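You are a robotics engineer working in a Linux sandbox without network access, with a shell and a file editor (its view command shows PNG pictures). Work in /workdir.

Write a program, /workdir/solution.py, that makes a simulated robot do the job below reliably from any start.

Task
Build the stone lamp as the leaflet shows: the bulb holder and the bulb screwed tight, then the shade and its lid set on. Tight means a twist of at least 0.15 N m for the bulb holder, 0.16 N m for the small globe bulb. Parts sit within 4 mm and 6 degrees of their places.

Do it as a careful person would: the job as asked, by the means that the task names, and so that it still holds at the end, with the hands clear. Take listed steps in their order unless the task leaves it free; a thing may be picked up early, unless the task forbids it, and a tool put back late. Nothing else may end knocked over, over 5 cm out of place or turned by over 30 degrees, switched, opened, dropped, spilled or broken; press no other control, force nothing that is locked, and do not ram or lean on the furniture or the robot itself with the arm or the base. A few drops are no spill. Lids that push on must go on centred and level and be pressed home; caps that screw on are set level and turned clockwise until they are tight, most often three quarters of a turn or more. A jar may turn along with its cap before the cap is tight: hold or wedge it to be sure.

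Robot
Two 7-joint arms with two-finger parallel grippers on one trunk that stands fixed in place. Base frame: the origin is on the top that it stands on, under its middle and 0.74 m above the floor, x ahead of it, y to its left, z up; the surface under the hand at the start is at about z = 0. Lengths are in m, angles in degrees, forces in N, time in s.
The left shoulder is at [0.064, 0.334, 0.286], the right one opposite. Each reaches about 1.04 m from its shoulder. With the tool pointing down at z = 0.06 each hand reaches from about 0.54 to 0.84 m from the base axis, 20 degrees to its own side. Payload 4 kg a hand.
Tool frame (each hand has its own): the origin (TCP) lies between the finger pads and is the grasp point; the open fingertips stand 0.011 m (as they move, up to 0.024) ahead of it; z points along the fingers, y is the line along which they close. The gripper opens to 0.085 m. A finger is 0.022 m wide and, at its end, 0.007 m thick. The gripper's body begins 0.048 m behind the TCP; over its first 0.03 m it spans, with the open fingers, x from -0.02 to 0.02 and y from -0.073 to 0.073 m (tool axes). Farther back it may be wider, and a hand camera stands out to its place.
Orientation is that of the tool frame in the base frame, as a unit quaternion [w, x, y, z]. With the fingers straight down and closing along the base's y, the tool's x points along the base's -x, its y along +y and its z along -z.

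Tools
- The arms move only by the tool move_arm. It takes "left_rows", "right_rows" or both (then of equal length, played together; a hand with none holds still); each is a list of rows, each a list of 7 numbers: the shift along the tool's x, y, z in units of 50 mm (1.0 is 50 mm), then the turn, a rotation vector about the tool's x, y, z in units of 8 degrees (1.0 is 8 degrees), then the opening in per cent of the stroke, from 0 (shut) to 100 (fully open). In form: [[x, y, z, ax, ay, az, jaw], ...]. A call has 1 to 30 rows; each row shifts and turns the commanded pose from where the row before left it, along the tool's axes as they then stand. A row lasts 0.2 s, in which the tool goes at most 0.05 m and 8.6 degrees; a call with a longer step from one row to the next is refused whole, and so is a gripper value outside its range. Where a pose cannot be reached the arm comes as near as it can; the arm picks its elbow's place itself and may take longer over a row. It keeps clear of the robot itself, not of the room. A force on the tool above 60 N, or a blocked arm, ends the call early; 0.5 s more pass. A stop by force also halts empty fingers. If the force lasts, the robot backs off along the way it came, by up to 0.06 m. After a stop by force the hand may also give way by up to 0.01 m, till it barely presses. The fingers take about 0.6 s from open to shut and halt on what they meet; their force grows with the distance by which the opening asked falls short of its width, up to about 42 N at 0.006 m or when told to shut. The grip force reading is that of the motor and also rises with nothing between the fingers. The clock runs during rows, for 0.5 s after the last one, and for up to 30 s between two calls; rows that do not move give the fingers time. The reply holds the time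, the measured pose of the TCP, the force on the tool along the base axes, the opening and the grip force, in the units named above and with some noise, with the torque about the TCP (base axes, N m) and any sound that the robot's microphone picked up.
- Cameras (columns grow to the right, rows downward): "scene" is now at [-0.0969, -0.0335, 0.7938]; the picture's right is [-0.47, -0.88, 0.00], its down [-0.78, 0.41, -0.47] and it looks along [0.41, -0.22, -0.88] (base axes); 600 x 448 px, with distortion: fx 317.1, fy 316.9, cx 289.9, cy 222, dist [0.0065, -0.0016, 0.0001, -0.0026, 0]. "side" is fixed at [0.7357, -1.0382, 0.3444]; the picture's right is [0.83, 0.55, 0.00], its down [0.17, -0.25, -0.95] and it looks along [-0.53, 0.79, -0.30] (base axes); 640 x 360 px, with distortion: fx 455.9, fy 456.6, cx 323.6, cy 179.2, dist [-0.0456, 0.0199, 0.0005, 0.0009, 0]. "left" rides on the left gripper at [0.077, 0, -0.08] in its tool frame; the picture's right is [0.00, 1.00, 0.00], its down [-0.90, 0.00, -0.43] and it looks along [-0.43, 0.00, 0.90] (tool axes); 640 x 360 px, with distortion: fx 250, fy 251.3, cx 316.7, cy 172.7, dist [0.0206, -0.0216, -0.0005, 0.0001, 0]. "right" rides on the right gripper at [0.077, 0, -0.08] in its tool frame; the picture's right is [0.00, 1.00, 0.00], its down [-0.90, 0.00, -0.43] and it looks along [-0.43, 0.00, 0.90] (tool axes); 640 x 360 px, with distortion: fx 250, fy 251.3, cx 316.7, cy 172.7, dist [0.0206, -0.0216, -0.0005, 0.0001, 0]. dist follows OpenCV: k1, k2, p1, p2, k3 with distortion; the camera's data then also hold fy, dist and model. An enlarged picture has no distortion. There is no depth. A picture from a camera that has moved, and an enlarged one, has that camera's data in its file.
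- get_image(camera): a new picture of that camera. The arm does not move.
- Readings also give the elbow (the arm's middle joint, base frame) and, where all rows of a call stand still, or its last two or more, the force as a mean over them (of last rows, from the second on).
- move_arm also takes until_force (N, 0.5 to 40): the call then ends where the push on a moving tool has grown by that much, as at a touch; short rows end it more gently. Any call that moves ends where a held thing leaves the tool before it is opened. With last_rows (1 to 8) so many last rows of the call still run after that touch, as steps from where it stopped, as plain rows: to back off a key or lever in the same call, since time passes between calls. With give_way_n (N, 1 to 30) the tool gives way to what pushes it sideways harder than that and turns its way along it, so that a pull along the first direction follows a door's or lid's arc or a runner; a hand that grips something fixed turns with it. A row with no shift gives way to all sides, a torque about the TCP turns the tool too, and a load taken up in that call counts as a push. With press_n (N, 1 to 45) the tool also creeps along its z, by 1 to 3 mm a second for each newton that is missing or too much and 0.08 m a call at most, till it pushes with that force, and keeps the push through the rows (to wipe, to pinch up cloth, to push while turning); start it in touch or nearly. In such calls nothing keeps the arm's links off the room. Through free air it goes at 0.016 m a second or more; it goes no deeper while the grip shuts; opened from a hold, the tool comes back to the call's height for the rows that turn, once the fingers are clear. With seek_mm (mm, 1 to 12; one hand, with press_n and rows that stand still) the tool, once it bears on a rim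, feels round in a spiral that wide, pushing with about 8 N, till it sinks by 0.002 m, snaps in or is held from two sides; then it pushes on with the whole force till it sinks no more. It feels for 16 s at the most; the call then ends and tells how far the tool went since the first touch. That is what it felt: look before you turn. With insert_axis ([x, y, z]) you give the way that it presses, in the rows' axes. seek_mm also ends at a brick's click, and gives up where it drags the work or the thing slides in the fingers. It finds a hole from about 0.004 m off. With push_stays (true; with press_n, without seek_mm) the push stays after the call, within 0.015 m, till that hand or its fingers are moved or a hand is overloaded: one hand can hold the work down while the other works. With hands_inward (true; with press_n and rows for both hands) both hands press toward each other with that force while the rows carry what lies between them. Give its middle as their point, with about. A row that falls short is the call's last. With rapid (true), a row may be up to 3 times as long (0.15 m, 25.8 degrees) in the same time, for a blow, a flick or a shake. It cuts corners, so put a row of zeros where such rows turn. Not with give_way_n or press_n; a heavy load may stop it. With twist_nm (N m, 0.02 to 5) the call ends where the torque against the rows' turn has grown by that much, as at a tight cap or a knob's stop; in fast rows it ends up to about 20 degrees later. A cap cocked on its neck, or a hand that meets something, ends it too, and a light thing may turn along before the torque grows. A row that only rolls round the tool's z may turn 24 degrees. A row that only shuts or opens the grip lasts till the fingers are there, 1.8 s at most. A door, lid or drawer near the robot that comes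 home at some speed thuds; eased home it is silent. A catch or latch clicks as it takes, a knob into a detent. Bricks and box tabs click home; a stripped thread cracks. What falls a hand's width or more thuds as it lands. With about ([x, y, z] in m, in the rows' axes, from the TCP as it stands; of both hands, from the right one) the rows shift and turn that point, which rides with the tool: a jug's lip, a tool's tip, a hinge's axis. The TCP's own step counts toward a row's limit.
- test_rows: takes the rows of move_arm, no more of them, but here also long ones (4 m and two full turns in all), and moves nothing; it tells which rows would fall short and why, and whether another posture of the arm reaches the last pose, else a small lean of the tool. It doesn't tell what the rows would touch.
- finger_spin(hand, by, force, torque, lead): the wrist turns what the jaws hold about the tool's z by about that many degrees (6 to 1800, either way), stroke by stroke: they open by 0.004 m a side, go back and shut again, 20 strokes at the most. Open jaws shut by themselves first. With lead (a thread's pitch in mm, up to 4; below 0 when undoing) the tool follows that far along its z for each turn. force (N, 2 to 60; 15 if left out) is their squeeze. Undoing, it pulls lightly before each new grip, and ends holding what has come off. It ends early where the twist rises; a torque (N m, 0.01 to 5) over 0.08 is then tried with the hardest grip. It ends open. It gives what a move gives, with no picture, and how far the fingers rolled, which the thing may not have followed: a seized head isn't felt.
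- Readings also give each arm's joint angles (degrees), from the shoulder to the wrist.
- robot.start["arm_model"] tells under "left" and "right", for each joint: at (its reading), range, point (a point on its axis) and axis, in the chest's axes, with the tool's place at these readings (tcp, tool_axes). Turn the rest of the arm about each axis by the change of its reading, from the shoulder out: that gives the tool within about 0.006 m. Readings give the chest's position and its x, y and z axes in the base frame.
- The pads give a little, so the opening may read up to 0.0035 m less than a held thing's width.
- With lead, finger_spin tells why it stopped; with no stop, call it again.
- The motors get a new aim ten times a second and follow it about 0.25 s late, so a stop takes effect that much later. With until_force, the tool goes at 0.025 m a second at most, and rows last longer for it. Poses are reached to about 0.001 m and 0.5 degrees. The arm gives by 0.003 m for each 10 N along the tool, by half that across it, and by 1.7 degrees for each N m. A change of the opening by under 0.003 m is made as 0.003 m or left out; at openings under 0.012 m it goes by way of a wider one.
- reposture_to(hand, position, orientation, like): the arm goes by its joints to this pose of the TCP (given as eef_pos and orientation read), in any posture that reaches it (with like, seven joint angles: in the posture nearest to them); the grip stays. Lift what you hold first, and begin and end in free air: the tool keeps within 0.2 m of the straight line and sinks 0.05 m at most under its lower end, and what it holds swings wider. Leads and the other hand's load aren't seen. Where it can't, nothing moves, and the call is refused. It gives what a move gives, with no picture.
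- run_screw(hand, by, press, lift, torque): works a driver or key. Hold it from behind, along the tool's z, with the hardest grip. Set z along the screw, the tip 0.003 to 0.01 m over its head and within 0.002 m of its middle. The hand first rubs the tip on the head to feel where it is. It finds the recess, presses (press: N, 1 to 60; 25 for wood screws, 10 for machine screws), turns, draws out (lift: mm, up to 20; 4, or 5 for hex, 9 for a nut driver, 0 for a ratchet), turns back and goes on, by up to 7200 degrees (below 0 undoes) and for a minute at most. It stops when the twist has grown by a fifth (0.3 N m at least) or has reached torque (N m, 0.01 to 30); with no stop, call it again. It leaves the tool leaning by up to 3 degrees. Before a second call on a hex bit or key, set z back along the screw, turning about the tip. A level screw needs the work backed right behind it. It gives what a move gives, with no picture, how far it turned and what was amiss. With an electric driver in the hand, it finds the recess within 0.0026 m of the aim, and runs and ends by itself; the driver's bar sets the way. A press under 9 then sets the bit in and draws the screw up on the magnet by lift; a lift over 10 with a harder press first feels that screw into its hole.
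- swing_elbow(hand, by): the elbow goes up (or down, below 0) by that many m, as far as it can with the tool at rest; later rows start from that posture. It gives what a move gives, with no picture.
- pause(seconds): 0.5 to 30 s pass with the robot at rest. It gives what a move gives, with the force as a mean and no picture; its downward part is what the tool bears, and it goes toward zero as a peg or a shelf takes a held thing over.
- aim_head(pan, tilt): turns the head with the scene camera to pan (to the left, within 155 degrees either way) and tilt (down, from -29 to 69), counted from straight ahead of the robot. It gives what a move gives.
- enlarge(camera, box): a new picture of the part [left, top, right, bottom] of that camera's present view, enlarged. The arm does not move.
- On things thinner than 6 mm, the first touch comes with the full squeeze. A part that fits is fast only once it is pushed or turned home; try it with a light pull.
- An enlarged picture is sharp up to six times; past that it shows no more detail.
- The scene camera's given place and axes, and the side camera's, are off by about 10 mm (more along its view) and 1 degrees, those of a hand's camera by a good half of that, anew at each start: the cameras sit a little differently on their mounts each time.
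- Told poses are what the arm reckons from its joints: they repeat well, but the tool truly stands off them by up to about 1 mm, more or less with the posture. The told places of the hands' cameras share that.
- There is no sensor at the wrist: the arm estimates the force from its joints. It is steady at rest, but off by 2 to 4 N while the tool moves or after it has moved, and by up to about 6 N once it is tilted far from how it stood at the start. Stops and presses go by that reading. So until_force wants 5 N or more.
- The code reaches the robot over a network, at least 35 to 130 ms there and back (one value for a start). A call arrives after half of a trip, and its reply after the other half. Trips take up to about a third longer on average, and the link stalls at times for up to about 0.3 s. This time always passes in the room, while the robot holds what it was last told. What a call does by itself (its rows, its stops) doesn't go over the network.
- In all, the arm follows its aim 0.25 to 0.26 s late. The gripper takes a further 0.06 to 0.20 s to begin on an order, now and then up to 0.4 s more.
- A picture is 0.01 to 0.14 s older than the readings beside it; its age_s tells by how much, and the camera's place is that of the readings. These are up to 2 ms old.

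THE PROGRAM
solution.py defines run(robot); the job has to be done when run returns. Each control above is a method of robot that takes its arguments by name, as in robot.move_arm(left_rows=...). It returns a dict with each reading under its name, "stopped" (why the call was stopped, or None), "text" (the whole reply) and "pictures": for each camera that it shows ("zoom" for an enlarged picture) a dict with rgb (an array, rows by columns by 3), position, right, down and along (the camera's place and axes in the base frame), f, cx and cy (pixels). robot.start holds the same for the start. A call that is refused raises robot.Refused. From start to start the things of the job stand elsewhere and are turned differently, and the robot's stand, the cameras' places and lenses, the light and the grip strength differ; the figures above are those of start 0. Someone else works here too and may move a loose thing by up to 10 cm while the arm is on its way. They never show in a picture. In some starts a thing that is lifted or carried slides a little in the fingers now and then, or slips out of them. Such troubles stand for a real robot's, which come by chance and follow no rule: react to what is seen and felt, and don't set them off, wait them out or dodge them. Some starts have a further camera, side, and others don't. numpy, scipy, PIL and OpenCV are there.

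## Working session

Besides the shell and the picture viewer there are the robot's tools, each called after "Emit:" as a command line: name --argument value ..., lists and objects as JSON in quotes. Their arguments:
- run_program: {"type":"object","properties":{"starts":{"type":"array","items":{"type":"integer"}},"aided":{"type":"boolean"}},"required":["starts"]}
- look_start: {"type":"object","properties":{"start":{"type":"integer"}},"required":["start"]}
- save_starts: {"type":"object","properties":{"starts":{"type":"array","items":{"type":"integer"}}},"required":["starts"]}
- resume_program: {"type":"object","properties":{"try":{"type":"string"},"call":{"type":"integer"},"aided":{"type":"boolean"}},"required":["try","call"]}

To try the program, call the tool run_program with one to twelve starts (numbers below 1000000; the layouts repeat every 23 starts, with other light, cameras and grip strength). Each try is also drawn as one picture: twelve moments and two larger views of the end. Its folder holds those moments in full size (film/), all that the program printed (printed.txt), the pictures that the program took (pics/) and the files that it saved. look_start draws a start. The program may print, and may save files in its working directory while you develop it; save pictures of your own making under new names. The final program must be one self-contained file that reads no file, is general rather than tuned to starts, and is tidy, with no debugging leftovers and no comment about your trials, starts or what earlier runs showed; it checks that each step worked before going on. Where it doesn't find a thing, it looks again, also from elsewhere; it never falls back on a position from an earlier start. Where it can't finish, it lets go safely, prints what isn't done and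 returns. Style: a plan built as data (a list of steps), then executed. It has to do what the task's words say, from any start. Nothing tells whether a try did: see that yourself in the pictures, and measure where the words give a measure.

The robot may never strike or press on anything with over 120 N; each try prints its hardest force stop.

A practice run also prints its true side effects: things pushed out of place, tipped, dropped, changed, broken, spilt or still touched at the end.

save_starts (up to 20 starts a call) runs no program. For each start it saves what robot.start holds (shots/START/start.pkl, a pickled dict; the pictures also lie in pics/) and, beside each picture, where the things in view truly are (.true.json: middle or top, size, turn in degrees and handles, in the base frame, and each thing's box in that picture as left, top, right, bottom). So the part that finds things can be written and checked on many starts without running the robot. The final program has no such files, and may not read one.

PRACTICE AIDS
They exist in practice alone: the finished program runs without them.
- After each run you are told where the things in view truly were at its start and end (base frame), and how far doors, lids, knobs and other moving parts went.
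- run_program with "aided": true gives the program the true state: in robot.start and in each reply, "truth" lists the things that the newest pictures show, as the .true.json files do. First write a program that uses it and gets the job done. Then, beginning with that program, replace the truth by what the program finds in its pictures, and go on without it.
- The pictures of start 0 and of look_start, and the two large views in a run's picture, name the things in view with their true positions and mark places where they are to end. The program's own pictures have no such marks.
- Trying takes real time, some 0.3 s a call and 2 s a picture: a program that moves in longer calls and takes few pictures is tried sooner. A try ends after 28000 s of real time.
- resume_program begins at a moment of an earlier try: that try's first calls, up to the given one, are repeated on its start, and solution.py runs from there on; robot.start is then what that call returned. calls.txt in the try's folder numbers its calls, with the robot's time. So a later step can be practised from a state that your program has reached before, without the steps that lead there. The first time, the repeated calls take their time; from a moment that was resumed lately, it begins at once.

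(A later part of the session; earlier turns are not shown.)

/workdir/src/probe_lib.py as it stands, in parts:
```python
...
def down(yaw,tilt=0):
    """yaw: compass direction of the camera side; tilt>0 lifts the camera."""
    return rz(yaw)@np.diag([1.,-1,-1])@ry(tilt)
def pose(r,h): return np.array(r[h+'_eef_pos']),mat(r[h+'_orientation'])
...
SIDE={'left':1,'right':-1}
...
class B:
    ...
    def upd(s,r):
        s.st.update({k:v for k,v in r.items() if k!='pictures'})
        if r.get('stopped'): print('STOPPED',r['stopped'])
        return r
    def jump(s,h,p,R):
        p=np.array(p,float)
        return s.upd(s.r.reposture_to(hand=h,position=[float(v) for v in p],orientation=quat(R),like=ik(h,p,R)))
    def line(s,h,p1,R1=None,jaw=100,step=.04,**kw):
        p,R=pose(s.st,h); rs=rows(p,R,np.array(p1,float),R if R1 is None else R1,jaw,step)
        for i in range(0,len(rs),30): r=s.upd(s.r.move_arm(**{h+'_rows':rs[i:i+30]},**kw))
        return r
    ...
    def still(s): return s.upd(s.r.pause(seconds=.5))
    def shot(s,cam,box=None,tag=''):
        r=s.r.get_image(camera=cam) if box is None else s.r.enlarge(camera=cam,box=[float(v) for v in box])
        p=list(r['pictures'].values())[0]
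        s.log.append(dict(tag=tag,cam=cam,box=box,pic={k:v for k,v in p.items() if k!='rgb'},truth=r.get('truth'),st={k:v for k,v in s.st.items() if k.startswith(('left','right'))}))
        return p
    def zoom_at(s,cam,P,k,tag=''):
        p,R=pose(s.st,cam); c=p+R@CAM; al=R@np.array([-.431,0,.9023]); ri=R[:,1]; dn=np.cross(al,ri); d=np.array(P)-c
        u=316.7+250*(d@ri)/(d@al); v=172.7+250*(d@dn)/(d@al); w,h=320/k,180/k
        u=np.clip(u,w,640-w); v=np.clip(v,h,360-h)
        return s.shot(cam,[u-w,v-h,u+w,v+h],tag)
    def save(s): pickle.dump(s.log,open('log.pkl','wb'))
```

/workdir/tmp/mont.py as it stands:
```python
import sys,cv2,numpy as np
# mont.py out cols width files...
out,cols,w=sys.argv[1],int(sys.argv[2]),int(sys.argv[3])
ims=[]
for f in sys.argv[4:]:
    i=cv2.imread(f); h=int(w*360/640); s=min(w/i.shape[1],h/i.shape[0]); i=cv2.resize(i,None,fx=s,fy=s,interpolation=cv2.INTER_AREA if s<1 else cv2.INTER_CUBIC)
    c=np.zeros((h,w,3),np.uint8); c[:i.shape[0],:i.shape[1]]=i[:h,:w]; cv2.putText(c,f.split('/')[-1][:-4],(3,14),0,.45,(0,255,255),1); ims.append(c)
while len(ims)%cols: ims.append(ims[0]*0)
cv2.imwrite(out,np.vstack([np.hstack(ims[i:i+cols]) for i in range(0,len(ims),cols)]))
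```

View /workdir/tmp/a.png

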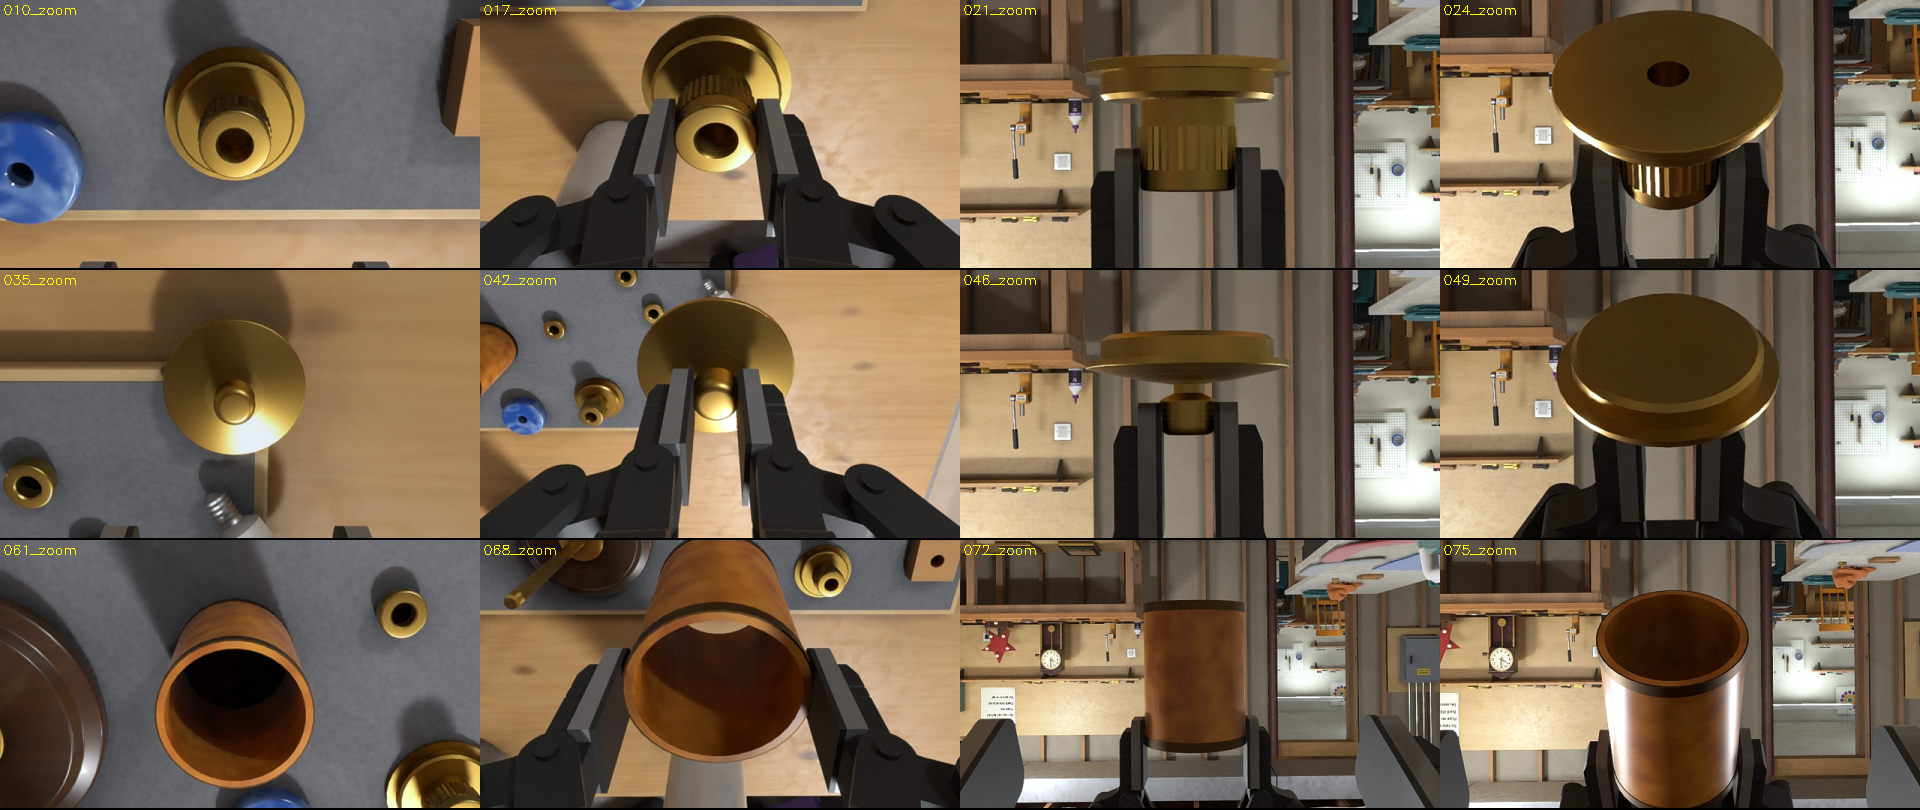

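```bash
cd /workdir; cat src/probe_lib.py > solution.py; cat >> solution.py <<'E'
def run(robot):
    b=B(robot)
    b.line('left',[.45,0,.37]); b.line('right',[.42,-.55,.37])
    b.jump('left',[.36,.0,.395],down(90,-64.5))
    def jaw(j): b.upd(robot.move_arm(right_rows=[[0,0,0,0,0,0,j]]))
    for name,xy,z,op,yaw in (('spacer',(.501,-.466),.042,40,0),('bulb',(.4305,-.595),.046,60,90)):
        b.jump('right',[*xy,.3],down(yaw)); jaw(op)
        b.line('right',[*xy,z+.10],jaw=op); b.still()
        b.zoom_at('right',[*xy,.02],4 if name!='spacer' else 6,name+'_above')
        if name=='bulb':
            b.line('right',[*xy,z+.10],down(yaw,25),jaw=op); b.still();b.zoom_at('right',[*xy,.02],4,'bulb_top')
            b.line('right',[*xy,.3],down(yaw),jaw=op)
            break
        b.line('right',[*xy,z],jaw=op); jaw(0); b.still()
        print(name,b.st['right_opening'],b.st['right_gripper_force'],b.st['right_eef_pos'],b.st['right_mean force'])
        b.line('right',[*xy,.3],jaw=0); b.still(); print(b.st['right_mean force'])
        b.zoom_at('right',[*xy,.277],6,name+'_held')
        b.jump('right',[.36,-.16,.36+z-.02],down(90)); b.still()
        b.zoom_at('left',[.36,-.16,.36],6,name+'_side')
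        b.line('right',[.36,-.16,.36+z-.02],down(90,40),jaw=0); b.still()
        b.zoom_at('left',np.array([.36,-.16,.36+z-.02])+down(90,40)[:,2]*(z-.02),6,name+'_under')
        b.jump('right',[*xy,.3],down(yaw)); b.line('right',[*xy,z+.001],jaw=0); jaw(op); b.line('right',[*xy,.3],jaw=op)
    b.jump('left',[.345,-.02,.3],down(90,-64.5))
    b.line('left',[.345,-.17,.207]); b.still(); b.zoom_at('left',[.345,-.215,.162],6,'rodtop')
    b.line('left',[.345,-.02,.207]); b.line('left',[.39,-.07,.1]); b.still(); b.zoom_at('left',[.345,-.215,.035],3,'base'); b.shot('left')
    b.zoom_at('left',[.28,-.363,.02],6,'disc')
    b.line('left',[.39,-.02,.3])
    b.jump('left',[.34,.1,.3],down(0))
    b.line('left',[.304,.035,.135]); b.still(); b.zoom_at('left',[.304,.035,.02],4,'red_above')
    b.line('left',[.304,.035,.135],down(0,25)); b.still(); b.zoom_at('left',[.304,.035,.02],4,'red_top')
    b.line('left',[.304,.035,.3],down(0))
    b.save()
E
```

```text
(no output)
```

Emit:
run_program --starts '[0]' --aided true

```text
start 0: the program ran to its end; ended at 86 s after 52 calls; force stops 0; side effects: none; picture: runs/008_start0/film.png
truly, at the start (base frame, m): green stone disc middle [0.409, -0.009, 0.019], turned -180.0 degrees; brass spacer middle [0.458, -0.504, 0.017], turned -87.0 degrees; red stone disc middle [0.304, 0.035, 0.019], turned -160.0 degrees; brass spacer middle [0.417, -0.529, 0.017], turned 83.0 degrees; blue stone disc middle [0.28, -0.363, 0.019], turned -167.0 degrees; brass spacer middle [0.501, -0.466, 0.017], turned -122.0 degrees; yellow stone disc middle [0.322, 0.14, 0.007], turned -10.0 degrees; brass spacer middle [0.398, -0.421, 0.017], turned 121.0 degrees; purple stone disc middle [0.475, -0.084, 0.019],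 turned -130.0 degrees; brass spacer middle [0.358, -0.632, 0.005], turned 119.0 degrees; white stone disc middle [0.239, -0.046, 0.014], turned 131.0 degrees; amber lamp shade middle [0.375, -0.344, 0.051], turned 177.0 degrees; brass shade lid middle [0.503, -0.595, 0.026], turned -30.0 degrees; bulb holder middle [0.302, -0.454, 0.03], turned 170.0 degrees; small globe bulb middle [0.431, -0.6, 0.025], turned -3.0 degrees; lamp leaflet middle [0.627, -0.03, 0.133], turned -90.0 degrees
truly, at the end (base frame, m): green stone disc middle [0.409, -0.009, 0.019], turned -180.0 degrees; brass spacer middle [0.458, -0.504, 0.017], turned -87.0 degrees; red stone disc middle [0.304, 0.035, 0.019], turned -160.0 degrees; brass spacer middle [0.417, -0.529, 0.017], turned 83.0 degrees; blue stone disc middle [0.28, -0.363, 0.019], turned -167.0 degrees; brass spacer middle [0.502, -0.467, 0.017], turned -122.0 degrees; yellow stone disc middle [0.322, 0.14, 0.007], turned -10.0 degrees; brass spacer middle [0.398, -0.421, 0.017], turned 121.0 degrees; purple stone disc middle [0.475, -0.084, 0.019], turned -130.0 degrees; brass spacer middle [0.358, -0.632, 0.005], turned 119.0 degrees; white stone disc middle [0.239, -0.046, 0.014], turned 131.0 degrees; amber lamp shade middle [0.375, -0.344, 0.051], turned 177.0 degrees; brass shade lid middle [0.503, -0.595, 0.026], turned -30.0 degrees; bulb holder middle [0.302, -0.454, 0.03], turned 170.0 degrees; small globe bulb middle [0.431, -0.6, 0.025], turned -3.0 degrees; lamp base middle [0.345, -0.215, 0.092], turned -90.0 degrees
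spacer 0.022 42.0 [0.5017, -0.466, 0.0417] [-0.11, -1.89, -0.6]
[0.49, -0.93, 0.21]
```

```bash
cd /workdir; python3 tmp/mont.py tmp/a.png 3 600 $(ls runs/008_start0/pics/*.png | grep -v 000_ | head -12)
```

```text
(no output)
```

View /workdir/tmp/a.png

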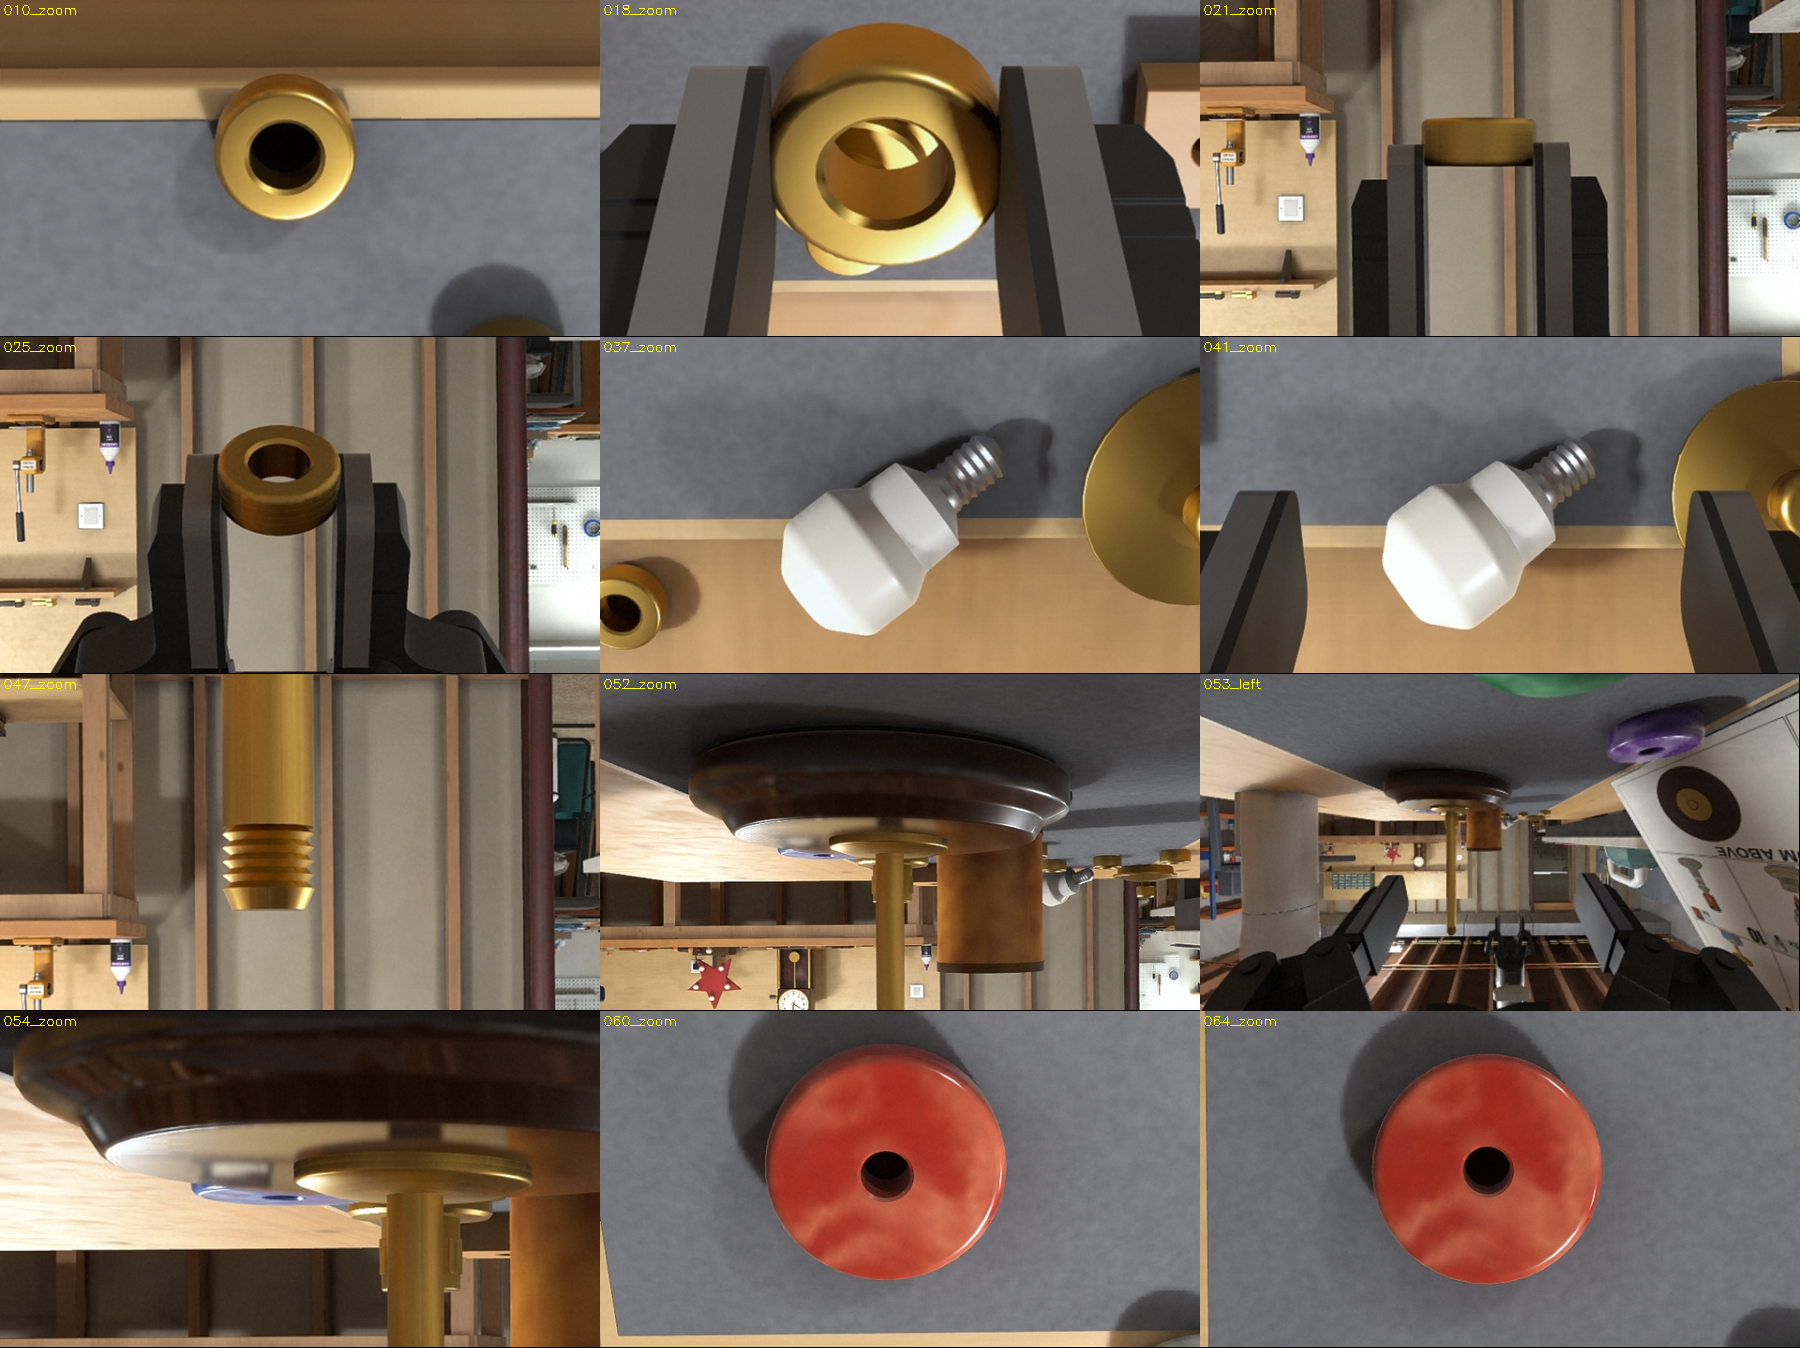

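```bash
cd /workdir; cat > tmp/prof.py <<'E'
import cv2,numpy as np
def show(f,c,pxmm,ang,ar,br,res=.1,grid=5):
    im=cv2.imread(f); a=np.arange(ar[0],ar[1],res); b=np.arange(br[1],br[0],-res)
    A=np.array([np.cos(ang),np.sin(ang)]); B=np.array([-A[1],A[0]])
    uv=(np.array(c)+pxmm*(a[None,:,None]*A+b[:,None,None]*B)).astype('f4')
    im=cv2.remap(im,uv[...,0],uv[...,1],cv2.INTER_CUBIC); im=(255*(im/255.)**.7).astype('u1'); ov=im.copy()
    for v in range(int(np.ceil(ar[0]/grid))*grid,int(ar[1]),grid):
        x=int(round((v-ar[0])/res)); cv2.line(ov,(x,0),(x,len(b)),(255,255,0) if v else (0,0,255),1)
        for k in(im,ov): cv2.putText(k,str(v),(x+1,10),0,.36,(0,0,255),1)
    for v in range(int(np.ceil(br[0]/grid))*grid,int(br[1]),grid):
        y=int(round((br[1]-v)/res)); cv2.line(ov,(0,y),(len(a),y),(255,255,0) if v else (0,0,255),1)
        for k in(im,ov): cv2.putText(k,str(v),(0,y-1),0,.36,(0,0,255),1)
    return cv2.addWeighted(im,.65,ov,.35,0)
if __name__=='__main__':
    a=show('runs/007_start0/pics/021_zoom.png',(304,82),270/59,0,(-33,33),(-4,62))
    b=show('runs/007_start0/pics/046_zoom.png',(304,87),268/58,0,(-33,33),(-4,62))
    c=show('runs/008_start0/pics/041_zoom.png',(416,119),4.7,np.radians(50),(-22,22),(-4,62))
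    cv2.imwrite('tmp/a.png',np.hstack([a,b,c]))
E
python3 tmp/prof.py
```

```text
(no output)
```

View /workdir/tmp/a.png

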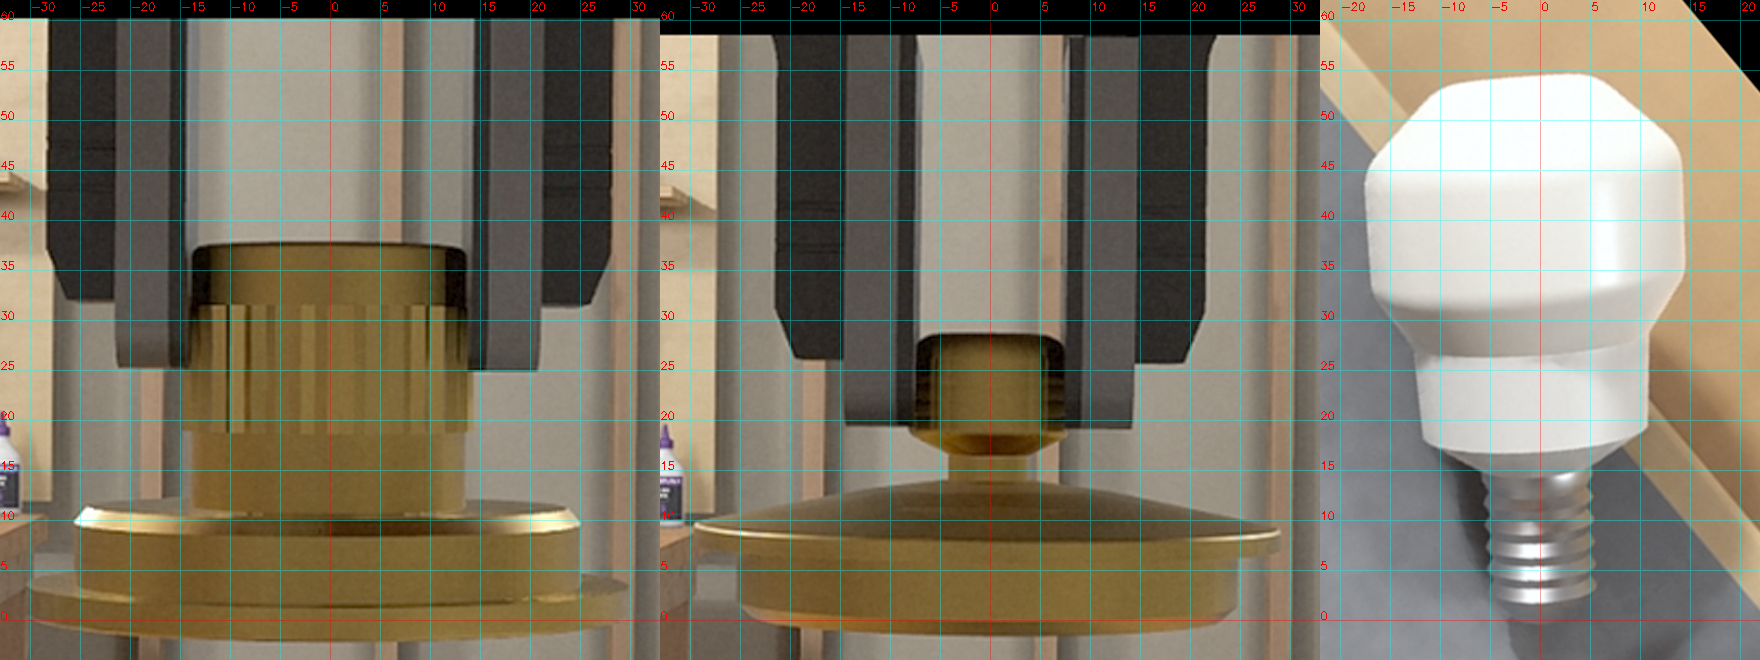

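```bash
cd /workdir; cat src/probe_lib.py > solution.py; cat >> solution.py <<'E'
def run(robot):
    b=B(robot)
    T=robot.start['truth']; T=T['things'] if isinstance(T,dict) else T
    lf=[t for t in T if 'leaflet' in t['name']]
    ho=[t for t in T if 'holder' in t['name']][0]['centre']
    bx,by=(lf[0]['centre'][0]-.25,lf[0]['centre'][1]-.22) if lf else (ho[0]+.085,ho[1]+.17)
    for h in SIDE:
        p,R=pose(b.st,h); b.line(h,[p[0],p[1],.40])
    order=['left','right'] if b.st['right_eef_pos'][1]<-.3 else ['right','left']
    for h in order: b.jump(h,[.42,.25*SIDE[h],.45],down(0))
    b.upd(robot.aim_head(pan=0,tilt=62)); b.still()
    for h in SIDE: b.shot(h,tag='over')
    b.shot('scene',tag='scene')
    order=['left','right'] if by>0 else ['right','left']
    for h in order: b.jump(h,[bx+.11,by+.22*SIDE[h],.38],down(0))
    b.still()
    for h in SIDE:
        for x in (80,320):
            for y in (0,115):
                b.shot(h,[x-8,y,x+248,y+144],'tile')
    for h in SIDE:
        for t in T:
            c=np.array(t['centre'])
            if 'leaf' not in t['name'] and (c[1]-by)*SIDE[h]>-.02: b.zoom_at(h,c,6,t['name'])
    b.save()
E
```

```text
(no output)
```

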